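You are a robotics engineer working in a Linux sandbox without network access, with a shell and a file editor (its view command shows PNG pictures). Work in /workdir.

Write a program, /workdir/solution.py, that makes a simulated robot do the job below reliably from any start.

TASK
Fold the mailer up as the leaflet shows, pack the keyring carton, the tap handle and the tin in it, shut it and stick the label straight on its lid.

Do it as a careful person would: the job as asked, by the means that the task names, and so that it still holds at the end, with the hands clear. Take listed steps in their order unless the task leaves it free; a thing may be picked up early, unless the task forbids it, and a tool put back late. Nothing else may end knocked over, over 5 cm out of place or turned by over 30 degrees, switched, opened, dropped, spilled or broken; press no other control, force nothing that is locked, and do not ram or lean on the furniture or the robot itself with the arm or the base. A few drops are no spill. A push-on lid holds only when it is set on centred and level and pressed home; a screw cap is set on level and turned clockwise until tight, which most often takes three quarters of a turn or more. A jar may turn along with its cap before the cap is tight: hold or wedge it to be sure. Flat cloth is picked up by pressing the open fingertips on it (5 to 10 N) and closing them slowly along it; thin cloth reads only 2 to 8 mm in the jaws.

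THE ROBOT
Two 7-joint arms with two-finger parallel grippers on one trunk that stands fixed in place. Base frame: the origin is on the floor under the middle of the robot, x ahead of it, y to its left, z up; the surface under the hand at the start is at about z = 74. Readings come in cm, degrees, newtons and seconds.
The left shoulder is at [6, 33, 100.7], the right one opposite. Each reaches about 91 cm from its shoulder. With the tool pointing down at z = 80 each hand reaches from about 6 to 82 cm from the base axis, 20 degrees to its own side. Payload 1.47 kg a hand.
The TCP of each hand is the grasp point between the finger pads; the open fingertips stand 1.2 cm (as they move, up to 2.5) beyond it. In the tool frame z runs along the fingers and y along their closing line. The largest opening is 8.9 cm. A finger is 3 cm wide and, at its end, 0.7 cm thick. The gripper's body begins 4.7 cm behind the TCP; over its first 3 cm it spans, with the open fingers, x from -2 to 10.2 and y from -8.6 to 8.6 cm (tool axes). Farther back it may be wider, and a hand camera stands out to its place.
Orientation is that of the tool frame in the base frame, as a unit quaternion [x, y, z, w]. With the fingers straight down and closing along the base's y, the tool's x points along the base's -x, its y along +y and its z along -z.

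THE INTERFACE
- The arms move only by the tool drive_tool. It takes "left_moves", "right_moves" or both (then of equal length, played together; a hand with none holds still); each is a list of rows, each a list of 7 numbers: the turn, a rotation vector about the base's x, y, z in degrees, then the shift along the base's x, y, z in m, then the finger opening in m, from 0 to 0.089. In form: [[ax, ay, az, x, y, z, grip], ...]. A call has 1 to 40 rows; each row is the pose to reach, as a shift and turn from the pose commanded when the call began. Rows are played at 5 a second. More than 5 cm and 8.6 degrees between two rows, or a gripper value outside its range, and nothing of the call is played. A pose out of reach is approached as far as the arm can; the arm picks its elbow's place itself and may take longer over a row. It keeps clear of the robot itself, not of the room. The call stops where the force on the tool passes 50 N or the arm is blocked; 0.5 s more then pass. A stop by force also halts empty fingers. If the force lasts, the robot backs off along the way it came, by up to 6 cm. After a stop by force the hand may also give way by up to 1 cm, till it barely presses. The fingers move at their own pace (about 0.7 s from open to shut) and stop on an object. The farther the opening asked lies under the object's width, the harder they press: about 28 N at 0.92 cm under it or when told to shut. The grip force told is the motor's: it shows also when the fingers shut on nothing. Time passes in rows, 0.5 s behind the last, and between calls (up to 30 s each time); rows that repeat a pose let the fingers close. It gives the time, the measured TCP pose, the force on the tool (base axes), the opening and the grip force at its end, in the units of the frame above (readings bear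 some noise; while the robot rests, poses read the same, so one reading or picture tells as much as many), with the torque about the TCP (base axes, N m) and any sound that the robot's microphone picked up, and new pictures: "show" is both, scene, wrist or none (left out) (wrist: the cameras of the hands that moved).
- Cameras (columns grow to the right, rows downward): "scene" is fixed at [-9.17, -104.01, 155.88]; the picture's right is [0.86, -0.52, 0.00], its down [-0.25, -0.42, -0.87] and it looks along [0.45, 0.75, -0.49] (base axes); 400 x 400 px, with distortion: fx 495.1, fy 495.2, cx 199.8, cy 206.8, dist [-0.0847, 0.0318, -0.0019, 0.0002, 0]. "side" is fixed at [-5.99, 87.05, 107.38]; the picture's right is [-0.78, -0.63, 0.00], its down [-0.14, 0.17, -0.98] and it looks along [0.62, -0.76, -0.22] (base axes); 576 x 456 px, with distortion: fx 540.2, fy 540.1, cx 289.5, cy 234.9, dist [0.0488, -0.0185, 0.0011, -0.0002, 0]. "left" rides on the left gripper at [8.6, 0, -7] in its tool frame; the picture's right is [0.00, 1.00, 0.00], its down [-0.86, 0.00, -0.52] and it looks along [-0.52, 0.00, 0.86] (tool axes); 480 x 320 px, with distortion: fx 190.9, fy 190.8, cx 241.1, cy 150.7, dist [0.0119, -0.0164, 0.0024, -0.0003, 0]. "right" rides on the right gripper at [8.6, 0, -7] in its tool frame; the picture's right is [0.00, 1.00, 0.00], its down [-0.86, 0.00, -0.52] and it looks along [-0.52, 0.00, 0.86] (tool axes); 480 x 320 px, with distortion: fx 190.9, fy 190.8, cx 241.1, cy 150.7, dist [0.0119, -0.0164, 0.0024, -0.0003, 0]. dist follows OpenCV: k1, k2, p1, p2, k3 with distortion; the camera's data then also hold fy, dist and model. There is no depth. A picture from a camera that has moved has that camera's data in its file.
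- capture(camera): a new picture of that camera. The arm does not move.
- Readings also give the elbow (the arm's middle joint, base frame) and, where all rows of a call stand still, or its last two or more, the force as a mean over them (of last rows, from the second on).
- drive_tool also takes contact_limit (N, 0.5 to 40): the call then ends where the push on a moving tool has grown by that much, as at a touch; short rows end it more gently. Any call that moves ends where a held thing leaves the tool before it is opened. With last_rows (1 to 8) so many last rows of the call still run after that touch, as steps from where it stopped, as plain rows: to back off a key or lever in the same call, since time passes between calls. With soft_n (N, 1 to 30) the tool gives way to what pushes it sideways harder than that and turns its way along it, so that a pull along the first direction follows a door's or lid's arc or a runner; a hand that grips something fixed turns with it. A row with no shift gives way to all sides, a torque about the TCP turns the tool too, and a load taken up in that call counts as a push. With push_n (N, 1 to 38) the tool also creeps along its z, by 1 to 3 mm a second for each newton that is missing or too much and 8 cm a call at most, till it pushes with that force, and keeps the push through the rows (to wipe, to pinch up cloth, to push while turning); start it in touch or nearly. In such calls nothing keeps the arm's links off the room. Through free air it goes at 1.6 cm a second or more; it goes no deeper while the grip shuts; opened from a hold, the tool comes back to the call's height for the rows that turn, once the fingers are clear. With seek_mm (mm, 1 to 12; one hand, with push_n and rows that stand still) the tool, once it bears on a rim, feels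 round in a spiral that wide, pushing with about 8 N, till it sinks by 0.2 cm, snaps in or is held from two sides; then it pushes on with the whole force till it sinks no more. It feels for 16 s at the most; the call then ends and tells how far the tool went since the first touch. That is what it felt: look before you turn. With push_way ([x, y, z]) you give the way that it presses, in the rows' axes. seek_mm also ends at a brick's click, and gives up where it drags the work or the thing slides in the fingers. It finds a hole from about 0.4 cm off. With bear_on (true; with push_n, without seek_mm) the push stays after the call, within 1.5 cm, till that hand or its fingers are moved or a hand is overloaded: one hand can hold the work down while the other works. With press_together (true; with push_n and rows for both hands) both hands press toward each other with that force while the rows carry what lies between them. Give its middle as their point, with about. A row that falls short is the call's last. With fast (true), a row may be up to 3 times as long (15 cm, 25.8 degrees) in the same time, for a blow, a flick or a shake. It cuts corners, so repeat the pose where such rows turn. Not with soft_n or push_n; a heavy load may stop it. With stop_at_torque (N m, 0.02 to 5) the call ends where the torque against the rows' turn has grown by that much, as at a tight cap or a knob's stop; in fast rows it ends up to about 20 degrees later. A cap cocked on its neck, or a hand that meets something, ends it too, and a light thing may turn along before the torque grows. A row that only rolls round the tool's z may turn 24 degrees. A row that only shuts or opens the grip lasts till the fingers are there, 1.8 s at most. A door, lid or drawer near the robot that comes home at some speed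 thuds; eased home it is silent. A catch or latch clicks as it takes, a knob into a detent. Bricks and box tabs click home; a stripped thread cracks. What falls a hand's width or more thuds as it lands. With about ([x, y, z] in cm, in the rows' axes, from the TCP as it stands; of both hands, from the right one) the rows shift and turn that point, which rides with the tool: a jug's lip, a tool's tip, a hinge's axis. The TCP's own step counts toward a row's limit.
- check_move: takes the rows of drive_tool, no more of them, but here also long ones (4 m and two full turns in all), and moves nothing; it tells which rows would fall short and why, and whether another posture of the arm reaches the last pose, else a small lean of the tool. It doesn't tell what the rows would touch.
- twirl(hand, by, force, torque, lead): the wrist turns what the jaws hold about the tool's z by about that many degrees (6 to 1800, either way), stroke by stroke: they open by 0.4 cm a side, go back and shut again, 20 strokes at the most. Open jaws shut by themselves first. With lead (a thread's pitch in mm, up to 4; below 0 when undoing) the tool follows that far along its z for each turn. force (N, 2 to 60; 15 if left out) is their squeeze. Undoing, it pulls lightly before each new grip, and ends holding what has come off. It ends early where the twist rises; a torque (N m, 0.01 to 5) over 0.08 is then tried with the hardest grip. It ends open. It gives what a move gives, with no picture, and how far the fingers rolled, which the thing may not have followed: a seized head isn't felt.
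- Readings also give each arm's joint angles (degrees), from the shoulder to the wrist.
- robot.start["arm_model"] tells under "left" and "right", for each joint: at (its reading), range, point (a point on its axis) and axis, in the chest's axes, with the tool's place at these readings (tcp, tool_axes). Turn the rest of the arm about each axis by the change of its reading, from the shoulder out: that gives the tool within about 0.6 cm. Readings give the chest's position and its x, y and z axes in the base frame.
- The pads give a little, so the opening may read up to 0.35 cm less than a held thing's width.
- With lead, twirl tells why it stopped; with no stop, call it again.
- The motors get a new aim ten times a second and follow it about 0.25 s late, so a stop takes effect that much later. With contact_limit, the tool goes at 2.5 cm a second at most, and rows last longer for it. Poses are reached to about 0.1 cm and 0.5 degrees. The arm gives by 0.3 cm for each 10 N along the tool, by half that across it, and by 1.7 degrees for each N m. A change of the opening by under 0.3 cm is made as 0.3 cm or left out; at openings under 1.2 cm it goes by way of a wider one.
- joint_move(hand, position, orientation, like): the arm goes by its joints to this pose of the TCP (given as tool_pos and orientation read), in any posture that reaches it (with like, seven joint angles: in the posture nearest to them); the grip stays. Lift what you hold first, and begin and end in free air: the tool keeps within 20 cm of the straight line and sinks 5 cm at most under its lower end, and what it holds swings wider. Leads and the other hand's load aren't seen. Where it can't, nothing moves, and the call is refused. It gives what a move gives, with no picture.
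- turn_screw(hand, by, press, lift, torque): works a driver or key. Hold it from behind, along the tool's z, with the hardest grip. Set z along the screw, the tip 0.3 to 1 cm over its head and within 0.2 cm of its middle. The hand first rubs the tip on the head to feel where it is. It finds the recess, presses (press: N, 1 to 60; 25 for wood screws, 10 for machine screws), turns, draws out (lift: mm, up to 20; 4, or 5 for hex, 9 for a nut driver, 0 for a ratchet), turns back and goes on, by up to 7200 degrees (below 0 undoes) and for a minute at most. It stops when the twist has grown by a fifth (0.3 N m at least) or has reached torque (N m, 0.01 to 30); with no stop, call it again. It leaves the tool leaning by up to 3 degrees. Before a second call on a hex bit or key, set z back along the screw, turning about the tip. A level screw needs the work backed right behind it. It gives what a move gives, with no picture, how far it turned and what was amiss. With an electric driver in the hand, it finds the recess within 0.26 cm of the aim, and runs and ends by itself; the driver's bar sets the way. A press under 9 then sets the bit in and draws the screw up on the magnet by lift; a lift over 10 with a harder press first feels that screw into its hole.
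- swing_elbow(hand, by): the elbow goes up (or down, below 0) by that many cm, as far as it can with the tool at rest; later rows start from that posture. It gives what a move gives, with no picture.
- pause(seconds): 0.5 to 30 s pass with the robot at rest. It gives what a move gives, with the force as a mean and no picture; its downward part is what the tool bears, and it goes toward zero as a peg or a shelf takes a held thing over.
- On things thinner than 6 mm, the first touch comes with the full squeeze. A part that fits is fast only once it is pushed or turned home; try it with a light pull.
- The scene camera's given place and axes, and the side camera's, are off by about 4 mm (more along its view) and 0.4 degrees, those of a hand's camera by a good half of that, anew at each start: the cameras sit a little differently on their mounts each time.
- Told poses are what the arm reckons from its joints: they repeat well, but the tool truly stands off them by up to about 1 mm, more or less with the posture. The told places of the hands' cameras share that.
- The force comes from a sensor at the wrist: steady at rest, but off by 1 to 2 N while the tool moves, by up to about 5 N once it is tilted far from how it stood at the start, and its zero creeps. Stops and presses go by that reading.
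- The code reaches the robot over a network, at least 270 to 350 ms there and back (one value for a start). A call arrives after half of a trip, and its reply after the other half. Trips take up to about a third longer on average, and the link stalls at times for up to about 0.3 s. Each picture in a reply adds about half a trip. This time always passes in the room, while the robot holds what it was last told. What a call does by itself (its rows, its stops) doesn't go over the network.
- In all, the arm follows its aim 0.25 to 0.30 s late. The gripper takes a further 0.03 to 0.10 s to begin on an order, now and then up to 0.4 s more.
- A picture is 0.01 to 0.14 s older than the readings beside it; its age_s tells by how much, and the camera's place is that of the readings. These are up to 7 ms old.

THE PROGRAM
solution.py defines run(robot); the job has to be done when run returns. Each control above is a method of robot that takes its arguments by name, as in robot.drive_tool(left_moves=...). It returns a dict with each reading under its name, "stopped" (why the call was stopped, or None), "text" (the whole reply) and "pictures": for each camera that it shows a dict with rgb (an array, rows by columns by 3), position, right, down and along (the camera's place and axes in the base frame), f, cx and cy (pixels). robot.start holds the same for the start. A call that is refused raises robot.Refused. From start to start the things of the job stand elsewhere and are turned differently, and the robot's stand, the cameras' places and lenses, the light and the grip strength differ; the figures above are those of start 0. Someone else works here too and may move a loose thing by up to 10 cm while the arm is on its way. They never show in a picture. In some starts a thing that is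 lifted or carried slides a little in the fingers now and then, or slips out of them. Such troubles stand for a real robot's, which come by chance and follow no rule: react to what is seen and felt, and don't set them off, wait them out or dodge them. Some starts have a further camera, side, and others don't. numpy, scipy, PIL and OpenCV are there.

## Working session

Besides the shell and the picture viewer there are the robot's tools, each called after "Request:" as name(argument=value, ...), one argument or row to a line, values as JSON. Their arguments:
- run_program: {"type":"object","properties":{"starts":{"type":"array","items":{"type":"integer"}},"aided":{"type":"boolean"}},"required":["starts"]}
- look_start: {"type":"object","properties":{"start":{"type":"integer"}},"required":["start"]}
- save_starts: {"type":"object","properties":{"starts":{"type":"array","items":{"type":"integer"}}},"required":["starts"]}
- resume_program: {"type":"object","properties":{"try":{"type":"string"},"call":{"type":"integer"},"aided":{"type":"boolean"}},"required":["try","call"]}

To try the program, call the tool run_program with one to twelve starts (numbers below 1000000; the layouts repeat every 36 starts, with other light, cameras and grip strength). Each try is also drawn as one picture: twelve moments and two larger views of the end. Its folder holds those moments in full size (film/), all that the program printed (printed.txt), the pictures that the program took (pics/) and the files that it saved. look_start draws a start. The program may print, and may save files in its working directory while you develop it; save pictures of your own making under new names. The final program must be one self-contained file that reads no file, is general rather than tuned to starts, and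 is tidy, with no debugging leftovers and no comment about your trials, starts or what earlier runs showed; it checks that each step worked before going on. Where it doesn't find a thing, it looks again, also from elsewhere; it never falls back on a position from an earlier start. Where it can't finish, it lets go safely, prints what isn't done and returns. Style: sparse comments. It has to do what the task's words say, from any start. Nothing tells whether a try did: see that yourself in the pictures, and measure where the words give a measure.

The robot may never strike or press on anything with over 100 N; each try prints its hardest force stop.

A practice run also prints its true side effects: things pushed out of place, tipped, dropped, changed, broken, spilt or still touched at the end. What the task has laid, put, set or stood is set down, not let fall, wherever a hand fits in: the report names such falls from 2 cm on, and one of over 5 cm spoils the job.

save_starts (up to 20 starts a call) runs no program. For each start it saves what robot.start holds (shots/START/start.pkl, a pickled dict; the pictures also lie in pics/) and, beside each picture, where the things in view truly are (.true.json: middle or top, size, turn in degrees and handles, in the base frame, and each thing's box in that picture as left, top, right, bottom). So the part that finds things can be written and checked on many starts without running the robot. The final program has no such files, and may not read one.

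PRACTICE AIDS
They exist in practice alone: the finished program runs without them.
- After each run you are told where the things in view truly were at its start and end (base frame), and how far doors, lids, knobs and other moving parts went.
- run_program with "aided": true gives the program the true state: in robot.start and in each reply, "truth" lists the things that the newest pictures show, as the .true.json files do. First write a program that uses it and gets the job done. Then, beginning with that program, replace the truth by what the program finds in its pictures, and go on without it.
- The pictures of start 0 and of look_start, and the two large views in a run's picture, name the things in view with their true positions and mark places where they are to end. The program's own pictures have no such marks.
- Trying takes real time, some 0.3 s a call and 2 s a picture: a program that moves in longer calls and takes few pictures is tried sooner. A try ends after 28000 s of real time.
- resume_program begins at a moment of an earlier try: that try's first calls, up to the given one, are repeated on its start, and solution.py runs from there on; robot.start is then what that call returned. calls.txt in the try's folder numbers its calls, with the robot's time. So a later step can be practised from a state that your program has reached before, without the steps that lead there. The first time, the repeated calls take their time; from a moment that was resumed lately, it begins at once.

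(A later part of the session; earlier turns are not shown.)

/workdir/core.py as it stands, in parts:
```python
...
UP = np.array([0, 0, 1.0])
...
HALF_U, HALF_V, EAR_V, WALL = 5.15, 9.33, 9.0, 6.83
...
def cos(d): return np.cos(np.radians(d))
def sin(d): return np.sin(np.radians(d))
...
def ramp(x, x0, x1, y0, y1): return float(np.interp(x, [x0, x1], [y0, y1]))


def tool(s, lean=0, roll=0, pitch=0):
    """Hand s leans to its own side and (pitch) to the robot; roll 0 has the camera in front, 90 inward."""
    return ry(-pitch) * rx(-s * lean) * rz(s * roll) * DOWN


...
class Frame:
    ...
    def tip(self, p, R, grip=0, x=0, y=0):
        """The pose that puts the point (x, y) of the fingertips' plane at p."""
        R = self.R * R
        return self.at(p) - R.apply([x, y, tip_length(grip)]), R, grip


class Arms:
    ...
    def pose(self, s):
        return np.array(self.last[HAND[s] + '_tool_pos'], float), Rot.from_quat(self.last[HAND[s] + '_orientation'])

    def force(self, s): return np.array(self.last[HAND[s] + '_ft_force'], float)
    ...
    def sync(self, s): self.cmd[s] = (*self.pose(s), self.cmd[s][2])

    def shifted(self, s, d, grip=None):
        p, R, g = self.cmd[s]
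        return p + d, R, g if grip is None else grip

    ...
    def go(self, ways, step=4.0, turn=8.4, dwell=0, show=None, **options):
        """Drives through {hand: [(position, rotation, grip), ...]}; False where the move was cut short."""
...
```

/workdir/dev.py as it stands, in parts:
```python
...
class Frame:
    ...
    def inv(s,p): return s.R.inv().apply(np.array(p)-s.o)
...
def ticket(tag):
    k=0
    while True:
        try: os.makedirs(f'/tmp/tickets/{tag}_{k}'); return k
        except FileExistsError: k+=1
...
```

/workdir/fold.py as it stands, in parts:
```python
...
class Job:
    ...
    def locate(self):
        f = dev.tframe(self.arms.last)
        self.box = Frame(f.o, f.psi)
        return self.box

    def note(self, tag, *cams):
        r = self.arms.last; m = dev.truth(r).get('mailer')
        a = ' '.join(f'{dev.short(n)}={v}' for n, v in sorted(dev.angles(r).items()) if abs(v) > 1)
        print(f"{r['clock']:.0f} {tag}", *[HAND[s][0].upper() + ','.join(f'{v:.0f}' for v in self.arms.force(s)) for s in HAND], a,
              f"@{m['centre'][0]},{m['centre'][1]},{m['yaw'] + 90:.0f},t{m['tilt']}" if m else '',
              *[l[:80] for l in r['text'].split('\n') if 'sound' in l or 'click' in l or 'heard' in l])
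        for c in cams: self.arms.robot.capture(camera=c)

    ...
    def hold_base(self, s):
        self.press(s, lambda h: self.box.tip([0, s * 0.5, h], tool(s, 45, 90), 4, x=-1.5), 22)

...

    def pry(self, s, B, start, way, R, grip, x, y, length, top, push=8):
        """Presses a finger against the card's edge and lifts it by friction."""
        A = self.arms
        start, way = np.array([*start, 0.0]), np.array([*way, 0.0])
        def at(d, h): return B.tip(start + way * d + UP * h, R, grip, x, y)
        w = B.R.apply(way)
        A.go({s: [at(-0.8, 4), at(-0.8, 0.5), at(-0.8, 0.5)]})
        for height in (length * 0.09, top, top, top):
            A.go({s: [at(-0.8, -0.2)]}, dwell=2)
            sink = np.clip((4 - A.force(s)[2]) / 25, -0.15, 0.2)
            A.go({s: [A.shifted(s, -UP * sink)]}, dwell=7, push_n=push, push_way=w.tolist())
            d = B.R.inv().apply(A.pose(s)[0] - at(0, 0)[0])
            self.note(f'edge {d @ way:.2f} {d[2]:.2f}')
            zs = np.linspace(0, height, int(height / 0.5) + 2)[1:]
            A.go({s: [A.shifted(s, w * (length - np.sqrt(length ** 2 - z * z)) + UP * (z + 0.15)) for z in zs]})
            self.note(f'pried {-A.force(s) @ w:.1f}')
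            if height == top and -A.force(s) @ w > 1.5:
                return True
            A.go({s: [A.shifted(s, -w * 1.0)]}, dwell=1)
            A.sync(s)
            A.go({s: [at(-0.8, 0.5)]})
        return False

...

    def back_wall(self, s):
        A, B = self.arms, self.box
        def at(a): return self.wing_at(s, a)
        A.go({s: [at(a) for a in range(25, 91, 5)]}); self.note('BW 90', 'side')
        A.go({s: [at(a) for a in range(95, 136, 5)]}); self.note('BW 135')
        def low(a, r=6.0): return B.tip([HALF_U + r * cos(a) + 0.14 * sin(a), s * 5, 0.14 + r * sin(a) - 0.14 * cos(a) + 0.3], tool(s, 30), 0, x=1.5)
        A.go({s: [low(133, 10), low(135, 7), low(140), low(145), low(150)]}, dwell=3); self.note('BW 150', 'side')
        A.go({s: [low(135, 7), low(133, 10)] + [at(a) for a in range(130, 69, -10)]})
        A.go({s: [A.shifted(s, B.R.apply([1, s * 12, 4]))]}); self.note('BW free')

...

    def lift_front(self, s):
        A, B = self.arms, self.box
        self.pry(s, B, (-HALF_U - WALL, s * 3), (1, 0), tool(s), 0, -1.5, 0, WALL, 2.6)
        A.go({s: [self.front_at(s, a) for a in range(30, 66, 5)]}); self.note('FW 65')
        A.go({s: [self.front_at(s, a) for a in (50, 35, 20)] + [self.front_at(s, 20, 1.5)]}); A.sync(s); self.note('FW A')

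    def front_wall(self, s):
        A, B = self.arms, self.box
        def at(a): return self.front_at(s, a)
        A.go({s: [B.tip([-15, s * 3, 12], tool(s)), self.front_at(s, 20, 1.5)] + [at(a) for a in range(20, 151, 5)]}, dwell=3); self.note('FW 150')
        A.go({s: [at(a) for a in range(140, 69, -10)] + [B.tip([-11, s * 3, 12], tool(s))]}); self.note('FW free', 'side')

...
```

Request:
run_program(
  starts=[0],
  aided=true,
)

```text
start 0: the program ran to its end; ended at 132 s after 63 calls; force stops 0; side effects: so box left side is still touched; picture: runs/020_start0/film.png
truly, at the start (base frame, cm): mailer middle [41.9, -0.4, 74.1], turned -100.0 degrees; keyring carton middle [64.9, 17.5, 74.8], turned 1.0 degrees; mailer inside top [42.3, -0.4, 74.3], turned -100.0 degrees; tap handle middle [52.5, 32.3, 74.9], turned 118.0 degrees; tin middle [35.6, 27.1, 74.9], turned 21.0 degrees; label middle [54.5, -34.6, 81.6], turned -61.0 degrees; mailer right outer wall middle [39.7, -12.9, 74.1], turned to -0.0 degrees (shut 90.0, open 0.0); mailer left inner wall middle [45.3, 19.5, 74.1], turned to -0.0 degrees (shut 90.0, open 0.0); mailer right front ear middle [31.7, -10.0, 74.1], turned to -0.0 degrees (shut 90.0, open 0.0); mailer right wall top middle [39.0, -16.6, 74.1], turned to -0.0 degrees (shut 90.0, open 0.0); mailer right inner wall middle [38.4, -20.2, 74.1], turned to -0.0 degrees (shut 90.0, open 0.0); mailer left wall top middle [44.7, 15.9, 74.1], turned to -0.0 degrees (shut 90.0, open 0.0); mailer right back ear middle [48.2, -12.9, 74.1], turned to 0.0 degrees (shut 90.0, open 0.0); mailer front wall middle [33.5, 1.1, 74.1], turned to 0.0 degrees (shut 90.0, open 0.0); mailer back wall middle [50.3, -1.8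, 74.1], turned to -0.0 degrees (shut 90.0, open 0.0); mailer left outer wall middle [44.1, 12.2, 74.1], turned to -0.0 degrees (shut 90.0, open 0.0)
truly, at the end (base frame, cm): mailer middle [42.2, -0.5, 74.2], turned -100.0 degrees; keyring carton middle [64.9, 17.5, 74.8], turned 1.0 degrees; mailer inside top [42.6, -0.6, 74.3], turned -100.0 degrees; tap handle middle [52.5, 32.3, 74.9], turned 118.0 degrees; tin middle [35.6, 27.1, 74.9], turned 21.0 degrees; label middle [54.5, -34.6, 81.6], turned -61.0 degrees; mailer left wall top middle [44.9, 15.8, 74.1], turned to 1.2 degrees (shut 90.0, open 0.0); mailer left outer wall middle [44.3, 12.1, 74.1], turned to -0.1 degrees (shut 90.0, open 0.0); mailer left inner wall middle [45.5, 19.3, 74.2], turned to -0.0 degrees (shut 90.0, open 0.0); mailer right inner wall middle [38.8, -20.4, 74.2], turned to -0.0 degrees (shut 90.0, open 0.0); mailer left back ear middle [52.3, 9.2, 74.7], turned to 0.0 degrees (shut 90.0, open 0.0); mailer left front ear middle [35.7, 12.0, 74.2], turned to 0.0 degrees (shut 90.0, open 0.0); mailer right wall top middle [39.4, -16.8, 74.2], turned to -0.0 degrees (shut 90.0, open 0.0); mailer right outer wall middle [40.1, -13.1, 74.2], turned to 0.0 degrees (shut 90.0, open 0.0); mailer right back ear middle [48.5, -13.0, 74.6], turned to -0.9 degrees (shut 90.0, open 0.0); mailer right front ear middle [32.0, -10.2, 74.2], turned to 0.0 degrees (shut 90.0, open 0.0)
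truly, parts that move: mailer right outer wall turns from 90 (shut) to 0 (open) degrees: -0 at the start, -0 to -0 on the way, 0 at the end; mailer left inner wall turns from 90 (shut) to 0 (open) degrees: -0 at the start, -0 to -0 on the way, -0 at the end; mailer right front ear turns from 90 (shut) to 0 (open) degrees: -0 at the start, -0 to -0 on the way, 0 at the end; mailer right wall top turns from 90 (shut) to 0 (open) degrees: -0 at the start, -0 to -0 on the way, -0 at the end; mailer right inner wall turns from 90 (shut) to 0 (open) degrees: -0 at the start, -0 to -0 on the way, -0 at the end; mailer left wall top turns from 90 (shut) to 0 (open) degrees: -0 at the start, -0 to 1.2 on the way, 1.2 at the end; mailer right back ear turns from 90 (shut) to 0 (open) degrees: 0 at the start, -0.9 to 0 on the way, -0.9 at the end; mailer front wall turns from 90 (shut) to 0 (open) degrees: 0 at the start, 0 to 3.6 on the way, 1.1 at the end
7 held L-3,2,20 R0,0,0  @42.0,-0.5,-10,t0
12 edge 0.07 -0.01 L-2,2,20 R-8,2,5  @42.1,-0.5,-10,t0
14 pried 5.6 L-2,2,21 R-5,1,-1 FW=4 @42.2,-0.5,-10,t0
20 edge 0.15 -0.03 L-1,2,21 R-5,1,6  @42.2,-0.5,-10,t0
22 pried 0.2 L-1,2,21 R-0,0,-0  @42.2,-0.5,-10,t0
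28 edge 0.18 -0.04 L-1,2,21 R-7,2,5  @42.2,-0.5,-10,t0
30 pried 0.1 L-1,2,21 R-0,0,0  @42.2,-0.6,-9,t0
36 edge 0.19 -0.02 L-1,1,21 R-3,1,5  @42.2,-0.6,-9,t0
38 pried 0.0 L-1,1,21 R0,0,0  @42.2,-0.6,-9,t0
43 FW 65 L-1,1,21 R0,0,0  @42.2,-0.6,-9,t0
44 FW A L-1,1,20 R0,0,-0  @42.2,-0.6,-9,t0
54 edge -0.07 -0.02 L-2,2,21 R7,-2,1  @42.2,-0.6,-10,t0
55 pried 7.2 L-2,2,21 R7,-3,-0 BW=3 L=2 RLW=2 @42.2,-0.6,-10,t0
62 edge -0.05 -0.01 L-2,2,21 R8,-2,1  @42.2,-0.6,-10,t0
64 pried 8.5 L-2,2,21 R7,-5,1 BW=11 L=9 RLW=8 @42.1,-0.6,-10,t0
68 BW 75 L-2,2,22 R2,-1,1 BW=35 L=68 RLW=2 @42.1,-0.5,-10,t0
71 BW A L-2,2,22 R0,0,0 BW=10 L=29 @42.1,-0.5,-10,t0
77 held L-6,0,22 R0,-0,0 L=29 @42.1,-0.5,-10,t0
81 BW 90 L-5,0,21 R0,0,0 L=29 @42.1,-0.5,-9,t0
85 BW 135 L-6,0,22 R0,0,0  @42.1,-0.5,-9,t0
87 BW 150 L-5,2,20 R0,0,-0 BW=10 @42.1,-0.5,-9,t0
92 BW free L-5,-0,21 R-0,0,0 BW=10 @42.1,-0.5,-9,t0
103 FW 150 L-4,-0,20 R-0,0,0 BW=10 @42.1,-0.5,-9,t0
106 FW free L-4,-0,20 R-0,0,0 BW=10 @42.1,-0.5,-9,t0
CUT None ["right hand out of reach, approached as far as the arm can: row 2 (row 2: the arm would meet the robot's body; short by 0.4 cm and 3.0 degrees)"]
112 ear 90 L-3,1,19 R0,-0,0  @42.1,-0.5,-9,t0
118 ear 170 L-3,0,20 R0,0,-0  @42.2,-0.5,-10,t0
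121 ear free L-3,1,20 R0,-0,-0  @42.2,-0.5,-10,t0
126 ear 90 L-3,1,20 R0,-0,0  @42.2,-0.5,-10,t0
129 ear 170 L-3,1,20 R0,-0,0 BW=9 @42.2,-0.5,-10,t0
132 ear free L-3,1,20 R0,0,0  @42.2,-0.5,-10,t0
```

```bash
cd /workdir
python3 - <<'EOF'
s=open('fold.py').read()
a=s.index('    def pry('); b=s.index('    def back_wall')
new='''    def pry(self, s, B, start, way, inward, R, grip, x, y, length, top, push, feed=0.1):
        """Presses a finger against the card's edge and lifts it by friction; returns the arc that it is on."""
        A = self.arms
        start, way = np.array([*start, 0.0]), np.array([*way, 0.0])
        def at(d, h): return B.tip(start + way * d + UP * h, R, grip, x, y)
        w, inward = B.R.apply(way), B.R.apply([*inward, 0])
        A.go({s: [at(-0.8, 4), at(-0.8, 0.5), at(-0.8, 0.5)]})
        for angle in (5, top, top, top):
            A.go({s: [at(-0.8, -0.2)]}, dwell=2)
            sink = np.clip((4 - A.force(s)[2]) / 25, -0.15, 0.2)
            A.go({s: [A.shifted(s, -UP * sink)]}, dwell=7, push_n=push, push_way=w.tolist())
            d = B.R.inv().apply(A.pose(s)[0] - at(0, 0)[0])
            self.note(f'edge {d @ way:.2f} {d[2]:.2f}')
            p0, R0, _ = A.cmd[s]
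            def arc(a, more=0):
                more += ramp(a, 0, 15, 0, feed) - ramp(a, 18, 45, 0, push / 17)
                return p0 + inward * (length - (length - more) * cos(a)) + UP * ((length - more) * sin(a) + 0.15), R0, grip
            A.go({s: [arc(a) for a in np.linspace(0, angle, int(length * sin(angle) / 0.5) + 2)[1:]]})
            self.note(f'pried {-A.force(s) @ w:.1f}')
            if angle == top and -A.force(s) @ w > 1.5:
                return arc
            A.go({s: [A.shifted(s, -w * 1.2)]}, dwell=1)
            A.sync(s)
            A.go({s: [at(-0.8, 0.5)]})

    def wing_at(self, s, a, back=0):
        L, slant = 15.15, 18
        lean, d = ramp(a, 25, 55, 0, 45), ramp(a, 20, 70, 0.2, 3.0)
        r = L - d * cos(lean) * (a > 90)
        p = [HALF_U + r * cos(a) + 0.14 + back, s * (10.3 - d * sin(lean)), r * sin(a) - d * cos(lean) * (a <= 90)]
        return self.box.tip(p, tool(s, lean, ramp(a, 30, 60, slant, 0)), 0, x=1.5)

    def lift_back(self, s):
        A, B = self.arms, self.box
        L, slant = 15.15, 18
        arc = self.pry(s, B, (HALF_U + L, s * 10.3), (-cos(slant), -s * sin(slant)), (-1, 0), tool(s, 0, slant), 0, 1.5, 0, L, 16, 6, 0)
        for b in (30, 45, 60):
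            A.go({s: [arc(a) for a in range(b - 10, b + 1, 5)]}); self.note(f'BW {b}')
        def sunk(a, d):
            p, R, g = arc(a)
            return p - UP * d, R, g
        A.go({s: [sunk(a, ramp(a, 60, 85, 0, 1.5)) for a in range(65, 91, 5)]}); self.note('BW 90', 'side')
        A.go({s: [sunk(a, 1.0) for a in range(80, 39, -10)]}); A.go({s: [A.shifted(s, B.R.apply([2, 0, 0]))]}, dwell=1)
        A.sync(s); self.note('BW A')

'''
s=s[:a]+new+s[b:]
a=s.index('    def lift_front('); b=s.index('    def front_wall')
new='''    def lift_front(self, s, push=13, feed=0.1):
        A, B = self.arms, self.box
        arc = self.pry(s, B, (-HALF_U - WALL, s * 3), (1, 0), (1, 0), tool(s), 0, -1.5, 0, WALL, 22, push, feed)
        if not arc: return
        for b in (35, 50, 65):
            A.go({s: [arc(a) for a in range(b - 10, b + 1, 5)]}); self.note(f'FW {b}')
        A.go({s: [arc(a, -0.5) for a in (50, 35)] + [arc(25, -1.5)]}, dwell=1); A.sync(s); self.note('FW A')

'''
s=s[:a]+new+s[b:]
open('fold.py','w').write(s)
EOF
cat > solution.py <<'EOF'
import sys; sys.path.insert(0,'/workdir')
from fold import *
def run(robot):
    J=Job(robot); A=J.arms; B=J.box; k=dev.ticket('p5')
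    A.go({1:[B.tip([0,8,16],tool(1,45,90),4)],-1:[B.tip([-15,-5,12],tool(-1),0)]})
    J.hold_base(1); J.locate(); print(k)
    J.lift_front(-1,*[(12,0.1),(16,0.1)][k])
    A.go({-1:[A.shifted(-1,UP*8),B.tip([0,-22,12],tool(-1),0),B.tip([21,-12,10],tool(-1),0)]}); J.locate()
    J.lift_back(-1)
EOF
```

```text
(no output)
```

Request:
run_program(
  starts=[0,36],
  aided=true,
)

```text
start 0: the program ran to its end; ended at 71 s after 41 calls; force stops 0; side effects: so box is still touched; picture: runs/021_start0/film.png
truly, at the start (base frame, cm): mailer middle [41.9, -0.4, 74.1], turned -100.0 degrees; keyring carton middle [64.9, 17.5, 74.8], turned 1.0 degrees; mailer inside top [42.3, -0.4, 74.3], turned -100.0 degrees; tap handle middle [52.5, 32.3, 74.9], turned 118.0 degrees; tin middle [35.6, 27.1, 74.9], turned 21.0 degrees; label middle [54.5, -34.6, 81.6], turned -61.0 degrees; mailer right outer wall middle [39.7, -12.9, 74.1], turned to -0.0 degrees (shut 90.0, open 0.0); mailer left inner wall middle [45.3, 19.5, 74.1], turned to -0.0 degrees (shut 90.0, open 0.0); mailer right front ear middle [31.7, -10.0, 74.1], turned to -0.0 degrees (shut 90.0, open 0.0); mailer right wall top middle [39.0, -16.6, 74.1], turned to -0.0 degrees (shut 90.0, open 0.0); mailer right inner wall middle [38.4, -20.2, 74.1], turned to -0.0 degrees (shut 90.0, open 0.0); mailer left wall top middle [44.7, 15.9, 74.1], turned to -0.0 degrees (shut 90.0, open 0.0); mailer right back ear middle [48.2, -12.9, 74.1], turned to 0.0 degrees (shut 90.0, open 0.0); mailer front wall middle [33.5, 1.1, 74.1], turned to 0.0 degrees (shut 90.0, open 0.0); mailer back wall middle [50.3, -1.8, 74.1], turned to -0.0 degrees (shut 90.0, open 0.0); mailer left outer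 wall middle [44.1, 12.2, 74.1], turned to -0.0 degrees (shut 90.0, open 0.0)
truly, at the end (base frame, cm): mailer middle [42.7, -0.6, 74.1], turned -98.0 degrees; keyring carton middle [64.9, 17.5, 74.8], turned 1.0 degrees; mailer inside top [43.1, -0.6, 74.3], turned -98.0 degrees; tap handle middle [52.5, 32.3, 74.9], turned 118.0 degrees; tin middle [35.6, 27.1, 74.9], turned 21.0 degrees; label middle [54.5, -34.6, 81.6], turned -61.0 degrees; mailer front wall middle [34.3, 0.6, 74.2], turned to 0.1 degrees (shut 90.0, open 0.0); mailer back wall middle [51.2, -1.8, 74.2], turned to 0.3 degrees (shut 90.0, open 0.0); mailer right lid wing middle [57.9, -13.5, 74.2], turned to 0.4 degrees (shut 90.0, open 0.0); mailer left outer wall middle [44.5, 12.0, 74.2], turned to 0.3 degrees (shut 90.0, open 0.0); mailer left front ear middle [35.9, 11.7, 74.2], turned to 0.0 degrees (shut 90.0, open 0.0); mailer left back ear middle [52.6, 9.4, 74.2], turned to 0.0 degrees (shut 90.0, open 0.0); mailer right outer wall middle [40.9, -13.2, 74.2], turned to 0.0 degrees (shut 90.0, open 0.0); mailer right front ear middle [32.8, -10.6, 74.2], turned to 0.0 degrees (shut 90.0, open 0.0); mailer right back ear middle [49.5, -12.9, 74.2], turned to 0.1 degrees (shut 90.0, open 0.0); mailer left wall top middle [45.0, 15.7, 74.2], turned to -0.1 degrees (shut 90.0, open 0.0)
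truly, parts that move: mailer right outer wall turns from 90 (shut) to 0 (open) degrees: -0 at the start, -0 to 0.1 on the way, 0 at the end; mailer left inner wall turns from 90 (shut) to 0 (open) degrees: -0 at the start, -0 to -0 on the way, -0 at the end; mailer right front ear turns from 90 (shut) to 0 (open) degrees: -0 at the start, -0 to -0 on the way, 0 at the end; mailer right wall top turns from 90 (shut) to 0 (open) degrees: -0 at the start, -0 to -0 on the way, -0 at the end; mailer right inner wall turns from 90 (shut) to 0 (open) degrees: -0 at the start, -0 to -0 on the way, -0 at the end; mailer left wall top turns from 90 (shut) to 0 (open) degrees: -0 at the start, -0.1 to -0 on the way, -0.1 at the end; mailer right back ear turns from 90 (shut) to 0 (open) degrees: 0 at the start, 0 to 0.1 on the way, 0.1 at the end; mailer front wall turns from 90 (shut) to 0 (open) degrees: 0 at the start, 0 to 2.8 on the way, 0.1 at the end
7 held L-5,3,22 R0,0,0  @42.0,-0.4,-10,t0
0
12 edge 0.24 -0.01 L-1,2,20 R-10,2,7  @42.2,-0.5,-10,t0
14 pried 5.5 L-0,1,18 R-5,2,-1 FW=3 @42.4,-0.5,-9,t0
20 edge 0.59 -0.02 L2,-0,17 R-10,1,6  @42.5,-0.5,-9,t0
22 pried -0.1 L2,-0,17 R0,0,-0  @42.7,-0.6,-8,t0
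28 edge 0.82 -0.03 L2,-0,17 R-7,2,7  @42.7,-0.6,-8,t0
30 pried 0.0 L2,-1,17 R0,0,-0  @42.8,-0.6,-8,t0
36 edge 0.88 -0.01 L2,-1,16 R-7,2,7  @42.8,-0.6,-8,t0
38 pried -0.0 L3,-1,16 R0,-0,0  @42.8,-0.6,-8,t0
50 edge -0.11 -0.01 L1,0,18 R5,-2,2  @42.8,-0.6,-8,t0
51 pried 4.2 L0,1,18 R4,-2,-0 BW=3 L=2 RLW=2 @42.7,-0.6,-8,t0
58 edge -0.06 -0.05 L0,1,18 R3,-1,3  @42.7,-0.6,-8,t0
60 pried 4.2 L-0,1,18 R4,-1,-0 BW=11 L=8 RLW=6 @42.7,-0.6,-8,t0
62 BW 30 L-0,1,18 R0,0,-0  @42.7,-0.6,-8,t0
63 BW 45 L-0,1,18 R0,0,-0  @42.7,-0.6,-8,t0
65 BW 60 L-0,1,18 R0,0,0  @42.7,-0.6,-8,t0
67 BW 90 L-0,1,18 R0,0,0  @42.7,-0.6,-8,t0
70 BW A L0,1,18 R0,0,0  @42.7,-0.6,-8,t0

start 36: the program ran to its end; ended at 60 s after 33 calls; force stops 0; side effects: so box is still touched; picture: runs/021_start36/film.png
truly, at the start (base frame, cm): mailer middle [41.9, -0.4, 74.1], turned -100.0 degrees; keyring carton middle [64.9, 17.5, 74.8], turned 1.0 degrees; mailer inside top [42.3, -0.4, 74.3], turned -100.0 degrees; tap handle middle [52.5, 32.3, 74.9], turned 118.0 degrees; tin middle [35.6, 27.1, 74.9], turned 21.0 degrees; label middle [54.5, -34.6, 81.6], turned -61.0 degrees; mailer left inner wall middle [45.3, 19.5, 74.1], turned to -0.0 degrees (shut 90.0, open 0.0); mailer left wall top middle [44.7, 15.9, 74.1], turned to -0.0 degrees (shut 90.0, open 0.0); mailer left outer wall middle [44.1, 12.2, 74.1], turned to -0.0 degrees (shut 90.0, open 0.0); mailer right outer wall middle [39.7, -12.9, 74.1], turned to -0.0 degrees (shut 90.0, open 0.0); mailer right wall top middle [39.0, -16.6, 74.1], turned to -0.0 degrees (shut 90.0, open 0.0); mailer right front ear middle [31.7, -10.0, 74.1], turned to -0.0 degrees (shut 90.0, open 0.0); mailer right inner wall middle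 [38.4, -20.2, 74.1], turned to -0.0 degrees (shut 90.0, open 0.0); mailer left front ear middle [35.5, 12.2, 74.1], turned to -0.0 degrees (shut 90.0, open 0.0); mailer right back ear middle [48.2, -12.9, 74.1], turned to 0.0 degrees (shut 90.0, open 0.0); mailer left back ear middle [52.1, 9.3, 74.1], turned to 0.0 degrees (shut 90.0, open 0.0)
truly, at the end (base frame, cm): mailer middle [42.8, -0.6, 74.1], turned -98.0 degrees; keyring carton middle [64.9, 17.5, 74.8], turned 1.0 degrees; mailer inside top [43.2, -0.6, 74.3], turned -98.0 degrees; tap handle middle [52.5, 32.3, 74.9], turned 118.0 degrees; tin middle [35.6, 27.1, 74.9], turned 21.0 degrees; label middle [54.5, -34.6, 81.6], turned -61.0 degrees; mailer front wall middle [34.4, 0.6, 74.5], turned to 5.8 degrees (shut 90.0, open 0.0); mailer back wall middle [51.3, -1.8, 74.3], turned to 1.9 degrees (shut 90.0, open 0.0); mailer right lid wing middle [58.0, -13.6, 74.4], turned to 0.2 degrees (shut 90.0, open 0.0); mailer left outer wall middle [44.6, 12.1, 74.2], turned to 0.4 degrees (shut 90.0, open 0.0); mailer left front ear middle [36.1, 11.8, 74.5], turned to 0.0 degrees (shut 90.0, open 0.0); mailer left back ear middle [52.7, 9.4, 74.3], turned to 0.0 degrees (shut 90.0, open 0.0); mailer right outer wall middle [41.0, -13.2, 74.1], turned to 0.0 degrees (shut 90.0, open 0.0); mailer right front ear middle [32.9, -10.5, 74.5], turned to 0.1 degrees (shut 90.0, open 0.0); mailer right back ear middle [49.5, -12.9, 74.3], turned to 0.1 degrees (shut 90.0, open 0.0); mailer lid middle [59.6, -3.0, 74.4], turned to -1.2 degrees (shut 90.0, open 0.0)
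truly, parts that move: mailer left inner wall turns from 90 (shut) to 0 (open) degrees: -0 at the start, -0 to -0 on the way, -0 at the end; mailer left wall top turns from 90 (shut) to 0 (open) degrees: -0 at the start, -0.1 to -0 on the way, -0.1 at the end; mailer left outer wall turns from 90 (shut) to 0 (open) degrees: -0 at the start, -0 to 0.7 on the way, 0.4 at the end; mailer right outer wall turns from 90 (shut) to 0 (open) degrees: -0 at the start, -0 to 0.1 on the way, 0 at the end; mailer right wall top turns from 90 (shut) to 0 (open) degrees: -0 at the start, -0 to -0 on the way, -0 at the end; mailer right front ear turns from 90 (shut) to 0 (open) degrees: -0 at the start, -0 to 0.1 on the way, 0.1 at the end; mailer right inner wall turns from 90 (shut) to 0 (open) degrees: -0 at the start, -0 to -0 on the way, -0 at the end; mailer left front ear turns from 90 (shut) to 0 (open) degrees: -0 at the start, -0 to -0 on the way, 0 at the end
7 held L-4,3,24 R-0,0,0  @42.0,-0.4,-10,t0
1
13 edge 0.37 -0.06 L0,2,22 R-13,1,8  @42.3,-0.5,-10,t0
14 pried 7.6 L2,1,20 R-7,2,-0 FW=3 @42.6,-0.5,-9,t0
21 edge 0.82 -0.06 L3,0,20 R-15,1,9  @42.7,-0.5,-9,t0
23 pried 8.1 L3,0,19 R-8,1,-1 FW=20 @43.0,-0.6,-8,t0
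24 FW 35 L3,0,19 R-0,0,-0 FW=6 @43.0,-0.6,-8,t0
26 FW 50 L3,0,19 R0,0,0 FW=6 @43.0,-0.6,-8,t0
27 FW 65 L3,0,19 R0,1,-0 FW=6 @43.0,-0.6,-8,t0
29 FW A L3,0,19 R0,0,0 FW=6 @43.0,-0.6,-8,t0
38 edge -0.05 -0.10 L3,1,19 R5,-2,2 FW=6 @42.9,-0.6,-8,t0
40 pried 4.6 L2,1,19 R4,-2,-0 BW=4 FW=6 L=2 RLW=2 @42.9,-0.6,-8,t0
46 edge -0.04 -0.11 L2,1,19 R4,-2,3 FW=6 @42.9,-0.6,-8,t0
48 pried 4.1 L2,1,19 R4,-2,-0 BW=11 FW=6 L=8 RLW=6 @42.8,-0.6,-8,t0
51 BW 30 L2,1,19 R0,0,-0 BW=2 FW=6 @42.8,-0.6,-8,t0
52 BW 45 L2,1,19 R0,0,-0 BW=2 FW=6 @42.8,-0.6,-8,t0
54 BW 60 L2,1,19 R0,0,0 BW=2 FW=6 @42.8,-0.6,-8,t0
56 BW 90 L2,1,19 R0,0,0 BW=2 FW=6 @42.8,-0.6,-8,t0
59 BW A L2,1,19 R-0,0,0 BW=2 FW=6 @42.8,-0.6,-8,t0
```

```bash
cd /workdir
python3 - <<'EOF'
s=open('fold.py').read()
a=s.index('    def pry('); b=s.index('    def wing_at')
new='''    def pry(self, s, spot, way, along, R, grip, push, lift=0.9):
        """One finger raises the card's edge by friction, then the other, still low, takes it over.

        Returns pose(shift, lean) for the low finger, the shift counted from the edge as it lay.
        """
        A, B = self.arms, self.box
        spot, way, along = (np.array([*p, 0.0]) for p in (spot, way, along))
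        span = grip + 0.4
        x, y = np.copysign(1.5, R.apply([1, 0, 0]) @ way), np.copysign(span / 2, -R.apply([0, 1, 0]) @ along)
        w, tilt = B.R.apply(way), np.degrees(np.arcsin(lift / span))
        def pose(shift, lean, yaw=-4):
            turn = Rot.from_rotvec(np.cross(along, way) * np.radians(yaw)) * Rot.from_rotvec(np.cross(along, UP) * np.radians(lean))
            return B.tip(spot + shift, turn * R, grip, x, y)
        lead = span * sin(4)
        def ready(h): return pose(-way * (0.8 + lead) + UP * h, -1, 4)
        A.go({s: [ready(4), ready(0.5), ready(0.5), ready(-0.13)]}, dwell=2)
        sink = np.clip((4 - A.force(s)[2]) / 25, -0.15, 0.2)
        A.go({s: [A.shifted(s, -UP * sink)]}, dwell=7, push_n=push, push_way=w.tolist())
        d = B.R.inv().apply(A.pose(s)[0] - pose(-way * lead, -1, 4)[0])
        spot = spot + d
        self.note(f'edge {d @ way:.2f} {d[2]:.2f}')
        A.go({s: [pose(-way * lead + UP * 0.1, -1, 4), pose(-way * lead + UP * 0.15, tilt, 4)]}, turn=4); self.note('nudged')
        A.go({s: [pose(UP * 0.15, tilt, 0), pose(UP * 0.15, tilt, -4)]}); self.note('handed')
        return pose, tilt

'''
s=s[:a]+new+s[b:]
a=s.index('    def lift_back('); b=s.index('    def back_wall')
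new='''    def lift_back(self, s, push=6):
        A, B = self.arms, self.box
        L, slant = 14.45, 18.7
        pose, tilt = self.pry(s, (HALF_U + L, s * 12.3), (-cos(slant), -s * sin(slant)), (sin(slant), -s * cos(slant)), tool(s, 0, slant), 2.4, push)
        def arc(a, back=0):
            shift = [L * (cos(a) - 1) + back, 0, L * sin(a) - 0.6 - ramp(a, 55, 80, 0, 1)]
            return pose(np.array(shift), ramp(a, 20, 50, tilt, 45), ramp(a, 40, 80, -4, -slant))
        for b in (15, 30, 45, 60, 75, 90):
            A.go({s: [arc(a) for a in np.arange(b - 10, b + 1, 2.5)]}); self.note(f'BW {b}')
        A.go({s: [arc(a, 0.5) for a in range(80, 39, -10)] + [arc(35, 2)]}, dwell=1)
        A.sync(s); self.note('BW A', 'side')

'''
s=s[:a]+new+s[b:]
a=s.index('    def lift_front('); b=s.index('    def front_wall')
new='''    def lift_front(self, s, push=9):
        A, B = self.arms, self.box
        pose, tilt = self.pry(s, (-HALF_U - WALL, s * 2), (1, 0), (0, -s), tool(s), 3.6, push, 0.8)
        def arc(a, back=0): return pose(np.array([WALL * (1 - cos(a)) + 0.1 - back, 0, WALL * sin(a) - 0.5]), tilt)
        for b in (20, 35, 50, 65):
            A.go({s: [arc(a) for a in range(b - 10, b + 1, 5)]}); self.note(f'FW {b}')
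        A.go({s: [arc(a, 0.5) for a in (50, 35)] + [arc(25, 1.5)]}, dwell=1); A.sync(s); self.note('FW A')

'''
s=s[:a]+new+s[b:]
s=s.replace("self.box.tip([0, s * 0.5, h], tool(s, 45, 90), 4, x=-1.5), 22)","self.box.tip([0, -s * 0.5, h], tool(s, 45, 90), 4, x=-1.5), 25)")
open('fold.py','w').write(s)
EOF
cat > solution.py <<'EOF'
import sys; sys.path.insert(0,'/workdir')
from fold import *
def run(robot):
    J=Job(robot); A=J.arms; B=J.box; k=dev.ticket('p6')
    A.go({1:[B.tip([0,8,16],tool(1,45,90),4)],-1:[B.tip([-15,-5,12],tool(-1),0)]})
    J.hold_base(1); J.locate(); print(k)
    J.lift_front(-1,[8,10][k])
    A.go({-1:[A.shifted(-1,UP*8),B.tip([0,-22,12],tool(-1),0),B.tip([21,-12,10],tool(-1),0)]}); J.locate()
    J.lift_back(-1,[5,7][k])
EOF
```

```text
(no output)
```

Request:
run_program(
  starts=[0,36],
  aided=true,
)

```text
start 0: the program ran to its end; ended at 48 s after 25 calls; force stops 0; side effects: so box is still touched; picture: runs/022_start0/film.png
truly, at the start (base frame, cm): mailer middle [41.9, -0.4, 74.1], turned -100.0 degrees; keyring carton middle [64.9, 17.5, 74.8], turned 1.0 degrees; mailer inside top [42.3, -0.4, 74.3], turned -100.0 degrees; tap handle middle [52.5, 32.3, 74.9], turned 118.0 degrees; tin middle [35.6, 27.1, 74.9], turned 21.0 degrees; label middle [54.5, -34.6, 81.6], turned -61.0 degrees; mailer right outer wall middle [39.7, -12.9, 74.1], turned to -0.0 degrees (shut 90.0, open 0.0); mailer left inner wall middle [45.3, 19.5, 74.1], turned to -0.0 degrees (shut 90.0, open 0.0); mailer right front ear middle [31.7, -10.0, 74.1], turned to -0.0 degrees (shut 90.0, open 0.0); mailer right wall top middle [39.0, -16.6, 74.1], turned to -0.0 degrees (shut 90.0, open 0.0); mailer right inner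 wall middle [38.4, -20.2, 74.1], turned to -0.0 degrees (shut 90.0, open 0.0); mailer left wall top middle [44.7, 15.9, 74.1], turned to -0.0 degrees (shut 90.0, open 0.0); mailer right back ear middle [48.2, -12.9, 74.1], turned to 0.0 degrees (shut 90.0, open 0.0); mailer front wall middle [33.5, 1.1, 74.1], turned to 0.0 degrees (shut 90.0, open 0.0); mailer back wall middle [50.3, -1.8, 74.1], turned to -0.0 degrees (shut 90.0, open 0.0); mailer left outer wall middle [44.1, 12.2, 74.1], turned to -0.0 degrees (shut 90.0, open 0.0)
truly, at the end (base frame, cm): mailer middle [42.3, -0.6, 74.1], turned -100.0 degrees; keyring carton middle [64.9, 17.5, 74.8], turned 1.0 degrees; mailer inside top [42.7, -0.7, 74.3], turned -100.0 degrees; tap handle middle [52.5, 32.3, 74.9], turned 118.0 degrees; tin middle [35.6, 27.1, 74.9], turned 21.0 degrees; label middle [54.5, -34.6, 81.6], turned -61.0 degrees; mailer front wall middle [33.9, 0.9, 74.2], turned to 0.0 degrees (shut 90.0, open 0.0); mailer back wall middle [50.7, -2.0, 74.2], turned to 0.9 degrees (shut 90.0, open 0.0); mailer right lid wing middle [57.1, -14.0, 74.7], turned to 4.3 degrees (shut 90.0, open 0.0); mailer left outer wall middle [44.4, 12.0, 74.2], turned to 0.5 degrees (shut 90.0, open 0.0); mailer right outer wall middle [40.1, -13.2, 74.2], turned to 0.0 degrees (shut 90.0, open 0.0); mailer left front ear middle [35.9, 11.9, 74.2], turned to 0.0 degrees (shut 90.0, open 0.0); mailer right front ear middle [32.1, -10.3, 74.2], turned to 0.0 degrees (shut 90.0, open 0.0); mailer left back ear middle [52.5, 9.1, 74.2], turned to 0.0 degrees (shut 90.0, open 0.0); mailer right back ear middle [48.7, -13.1, 74.2], turned to 0.1 degrees (shut 90.0, open 0.0); label feeder middle [59.9, -31.7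, 77.7], turned -61.0 degrees
truly, parts that move: mailer right outer wall turns from 90 (shut) to 0 (open) degrees: -0 at the start, -0 to 0.1 on the way, 0 at the end; mailer left inner wall turns from 90 (shut) to 0 (open) degrees: -0 at the start, -0 to -0 on the way, -0 at the end; mailer right front ear turns from 90 (shut) to 0 (open) degrees: -0 at the start, -0 to -0 on the way, 0 at the end; mailer right wall top turns from 90 (shut) to 0 (open) degrees: -0 at the start, -0 to -0 on the way, -0 at the end; mailer right inner wall turns from 90 (shut) to 0 (open) degrees: -0 at the start, -0 to -0 on the way, -0 at the end; mailer left wall top turns from 90 (shut) to 0 (open) degrees: -0 at the start, -0 to -0 on the way, -0 at the end; mailer right back ear turns from 90 (shut) to 0 (open) degrees: 0 at the start, 0 to 0.1 on the way, 0.1 at the end; mailer front wall turns from 90 (shut) to 0 (open) degrees: 0 at the start, 0 to 11.3 on the way, 0 at the end
7 held L-6,5,24 R0,0,0  @42.0,-0.4,-10,t0
0
12 edge -0.02 0.08 L-4,4,23 R-6,1,5  @42.0,-0.4,-10,t0
14 nudged L-2,2,21 R-0,1,0  @42.1,-0.5,-10,t0
15 handed L-2,2,22 R-4,1,2  @42.1,-0.5,-10,t0
16 FW 20 L-1,1,21 R-6,2,-2 FW=11 @42.3,-0.6,-9,t0
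18 FW 35 L-1,1,21 R0,0,0  @42.3,-0.6,-9,t0
19 FW 50 L-1,1,21 R-0,0,-0  @42.3,-0.6,-9,t0
20 FW 65 L-1,1,21 R0,0,-0  @42.3,-0.6,-9,t0
22 FW A L-1,1,21 R0,-0,0  @42.3,-0.6,-9,t0
31 edge -0.21 0.09 L-1,1,21 R3,-2,4  @42.3,-0.6,-9,t0
33 nudged L-1,1,20 R1,-1,3  @42.3,-0.6,-9,t0
34 handed L-1,1,21 R4,-1,1  @42.3,-0.6,-9,t0
36 BW 15 L-2,1,21 R5,-1,-0 BW=7 L=6 RLW=6 @42.3,-0.6,-10,t0
38 BW 30 L-2,2,21 R6,-1,1 BW=15 RLW=14 @42.3,-0.6,-10,t0
40 BW 45 L-2,1,21 R0,0,-0 RLW=4 @42.3,-0.6,-10,t0
42 BW 60 L-2,2,22 R0,-0,0 RLW=4 @42.3,-0.6,-10,t0
43 BW 75 L-2,1,21 R0,-0,0 RLW=4 @42.3,-0.6,-10,t0
45 BW 90 L-2,1,21 R0,-0,0  @42.3,-0.6,-10,t0
48 BW A L-2,1,21 R0,-0,0 RLW=4 @42.3,-0.6,-10,t0

start 36: the program ran to its end; ended at 49 s after 25 calls; force stops 0; side effects: so box is still touched; picture: runs/022_start36/film.png
truly, at the start (base frame, cm): mailer middle [41.9, -0.4, 74.1], turned -100.0 degrees; keyring carton middle [64.9, 17.5, 74.8], turned 1.0 degrees; mailer inside top [42.3, -0.4, 74.3], turned -100.0 degrees; tap handle middle [52.5, 32.3, 74.9], turned 118.0 degrees; tin middle [35.6, 27.1, 74.9], turned 21.0 degrees; label middle [54.5, -34.6, 81.6], turned -61.0 degrees; mailer left inner wall middle [45.3, 19.5, 74.1], turned to -0.0 degrees (shut 90.0, open 0.0); mailer left wall top middle [44.7, 15.9, 74.1], turned to -0.0 degrees (shut 90.0, open 0.0); mailer left outer wall middle [44.1, 12.2, 74.1], turned to -0.0 degrees (shut 90.0, open 0.0); mailer right outer wall middle [39.7, -12.9, 74.1], turned to -0.0 degrees (shut 90.0, open 0.0); mailer right wall top middle [39.0, -16.6, 74.1], turned to -0.0 degrees (shut 90.0, open 0.0); mailer right front ear middle [31.7, -10.0, 74.1], turned to -0.0 degrees (shut 90.0, open 0.0);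 mailer right inner wall middle [38.4, -20.2, 74.1], turned to -0.0 degrees (shut 90.0, open 0.0); mailer left front ear middle [35.5, 12.2, 74.1], turned to -0.0 degrees (shut 90.0, open 0.0); mailer right back ear middle [48.2, -12.9, 74.1], turned to 0.0 degrees (shut 90.0, open 0.0); mailer left back ear middle [52.1, 9.3, 74.1], turned to 0.0 degrees (shut 90.0, open 0.0)
truly, at the end (base frame, cm): mailer middle [42.2, -0.5, 74.1], turned -100.0 degrees; keyring carton middle [64.9, 17.5, 74.8], turned 1.0 degrees; mailer inside top [42.6, -0.6, 74.3], turned -100.0 degrees; tap handle middle [52.5, 32.3, 74.9], turned 118.0 degrees; tin middle [35.6, 27.1, 74.9], turned 21.0 degrees; label middle [54.5, -34.6, 81.6], turned -61.0 degrees; mailer front wall middle [34.3, 0.9, 75.9], turned to 30.6 degrees (shut 90.0, open 0.0); mailer right lid wing middle [56.7, -13.7, 77.3], turned to 19.0 degrees (shut 90.0, open 0.0); mailer back wall middle [50.6, -1.9, 74.9], turned to 11.9 degrees (shut 90.0, open 0.0); mailer left outer wall middle [44.4, 12.1, 74.2], turned to 0.4 degrees (shut 90.0, open 0.0); mailer right outer wall middle [40.1, -13.1, 74.2], turned to 0.1 degrees (shut 90.0, open 0.0); mailer left front ear middle [36.3, 12.0, 75.8], turned to 0.1 degrees (shut 90.0, open 0.0); mailer right front ear middle [32.5, -10.2, 75.8], turned to 0.0 degrees (shut 90.0, open 0.0); mailer left back ear middle [52.4, 9.2, 74.8], turned to 0.0 degrees (shut 90.0, open 0.0); mailer right back ear middle [48.5, -13.0, 74.8], turned to 0.1 degrees (shut 90.0, open 0.0); mailer tuck flap middle [66.5, -4.7, 77.9], turned to 0.0 degrees (shut 90.0, open 0.0)
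truly, parts that move: mailer left inner wall turns from 90 (shut) to 0 (open) degrees: -0 at the start, -0 to -0 on the way, -0 at the end; mailer left wall top turns from 90 (shut) to 0 (open) degrees: -0 at the start, -0 to -0 on the way, -0 at the end; mailer left outer wall turns from 90 (shut) to 0 (open) degrees: -0 at the start, -0 to 0.4 on the way, 0.4 at the end; mailer right outer wall turns from 90 (shut) to 0 (open) degrees: -0 at the start, -0 to 0.2 on the way, 0.1 at the end; mailer right wall top turns from 90 (shut) to 0 (open) degrees: -0 at the start, -0 to -0 on the way, -0 at the end; mailer right front ear turns from 90 (shut) to 0 (open) degrees: -0 at the start, -0 to -0 on the way, 0 at the end; mailer right inner wall turns from 90 (shut) to 0 (open) degrees: -0 at the start, -0 to -0 on the way, -0 at the end; mailer left front ear turns from 90 (shut) to 0 (open) degrees: -0 at the start, -0 to 0.1 on the way, 0.1 at the end
7 held L-5,3,25 R-0,0,0  @41.9,-0.4,-10,t0
1
12 edge 0.13 0.04 L-4,3,24 R-8,2,5  @42.0,-0.4,-10,t0
14 nudged L-2,2,23 R-5,3,2 FW=6 @42.1,-0.5,-10,t0
15 handed L-2,2,23 R-5,2,2 FW=6 @42.1,-0.5,-10,t0
17 FW 20 L-1,1,22 R-5,2,-2 FW=18 @42.3,-0.5,-9,t0
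18 FW 35 L-1,1,22 R-6,1,-1 FW=33 @42.3,-0.5,-9,t0
20 FW 50 L-1,1,22 R-8,-0,3 FW=49 @42.3,-0.5,-9,t0
21 FW 65 L-1,1,22 R-5,-0,3 FW=66 @42.3,-0.5,-9,t0
23 FW A L-1,1,22 R0,0,0 FW=31 @42.3,-0.5,-9,t0
31 edge -0.18 0.01 L-2,1,22 R7,-2,1 FW=31 @42.3,-0.5,-9,t0
33 nudged L-2,2,23 R6,-0,0 BW=3 FW=31 L=2 RLW=-2 @42.2,-0.5,-10,t0
35 handed L-2,1,23 R5,-1,0 BW=2 FW=31 L=2 @42.2,-0.5,-10,t0
36 BW 15 L-2,1,22 R5,-1,-0 BW=9 FW=31 L=7 RLW=8 @42.2,-0.5,-10,t0
38 BW 30 L-2,2,22 R4,0,-0 BW=20 FW=31 L=12 RLW=13 @42.2,-0.5,-10,t0
40 BW 45 L-2,1,23 R4,0,1 BW=33 FW=31 RLW=16 @42.2,-0.5,-10,t0
42 BW 60 L-2,2,23 R2,-1,1 BW=44 FW=31 RLW=31 @42.2,-0.5,-10,t0
44 BW 75 L-2,1,22 R0,0,-0 BW=12 FW=31 RLW=19 @42.2,-0.5,-10,t0
46 BW 90 L-2,1,22 R0,0,-0 BW=12 FW=31 RLW=19 @42.2,-0.5,-10,t0
48 BW A L-2,1,23 R-0,0,0 BW=12 FW=31 RLW=19 @42.2,-0.5,-10,t0
```

```bash
cd /workdir && python3 - <<'EOF'
s=open('fold.py').read()
s=s.replace('''        A.go({s: [A.shifted(s, -UP * sink)]}, dwell=7, push_n=push, push_way=w.tolist())
        d = B.R.inv().apply(A.pose(s)[0] - pose(-way * lead, -1, 4)[0])
        spot = spot + d
        self.note(f'edge {d @ way:.2f} {d[2]:.2f}')
        A.go({s: [pose(-way * lead + UP * 0.1, -1, 4), pose(-way * lead + UP * 0.15, tilt, 4)]}, turn=4); self.note('nudged')
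''','''        A.go({s: [A.shifted(s, -UP * sink)]}, dwell=7, push_n=push + 1, push_way=w.tolist())
        d = B.R.inv().apply(A.pose(s)[0] - pose(-way * lead, -1, 4)[0])
        spot = spot + d
        self.note(f'edge {d @ way:.2f} {d[2]:.2f}')
        A.go({s: [pose(-way * lead + UP * 0.12, -1, 4)]}, dwell=1); self.note('unloaded')
        spot = spot + way * np.clip((push + A.force(s) @ w) / 17, -0.2, 0.35)
        A.go({s: [pose(-way * lead + UP * 0.12, -1, 4)] * 2 + [pose(-way * lead + UP * 0.2, tilt, 4)]}, turn=4); self.note('nudged')
''').replace("A.go({s: [pose(UP * 0.15, tilt, 0), pose(UP * 0.15, tilt, -4)]})","A.go({s: [pose(UP * 0.2, tilt, 0), pose(UP * 0.2, tilt, -4)]})")
a=s.index('    def lift_back('); b=s.index('    def back_wall')
new='''    def lift_back(self, s, push=5):
        A, B = self.arms, self.box
        L, slant = 15.28, 18.7
        pose, tilt = self.pry(s, (HALF_U + L, s * 9.9), (-cos(slant), -s * sin(slant)), (-sin(slant), s * cos(slant)), tool(s, 0, slant), 2.6, push)
        def arc(a, back=0):
            shift = [L * (cos(a) - 1) + back, 0, L * sin(a) - 0.6 - ramp(a, 55, 80, 0, 1)]
            return pose(np.array(shift), ramp(a, 10, 45, tilt, -45), ramp(a, 10, 60, -4, -slant))
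        for b in (15, 30, 45, 60, 75, 90):
            A.go({s: [arc(a) for a in np.arange(b - 10, b + 1, 2.5)]}); self.note(f'BW {b}')
        A.go({s: [arc(a, 0.5) for a in range(80, 39, -10)] + [arc(35, 2)]}, dwell=1)
        A.sync(s); self.note('BW A', 'side')

'''
s=s[:a]+new+s[b:]
open('fold.py','w').write(s)
EOF
sed -i "s/'p6'/'p7'/; s/\[8,10\]/[7,9]/; s/\[5,7\]/[4.5,6]/" solution.py
```

```text
(no output)
```

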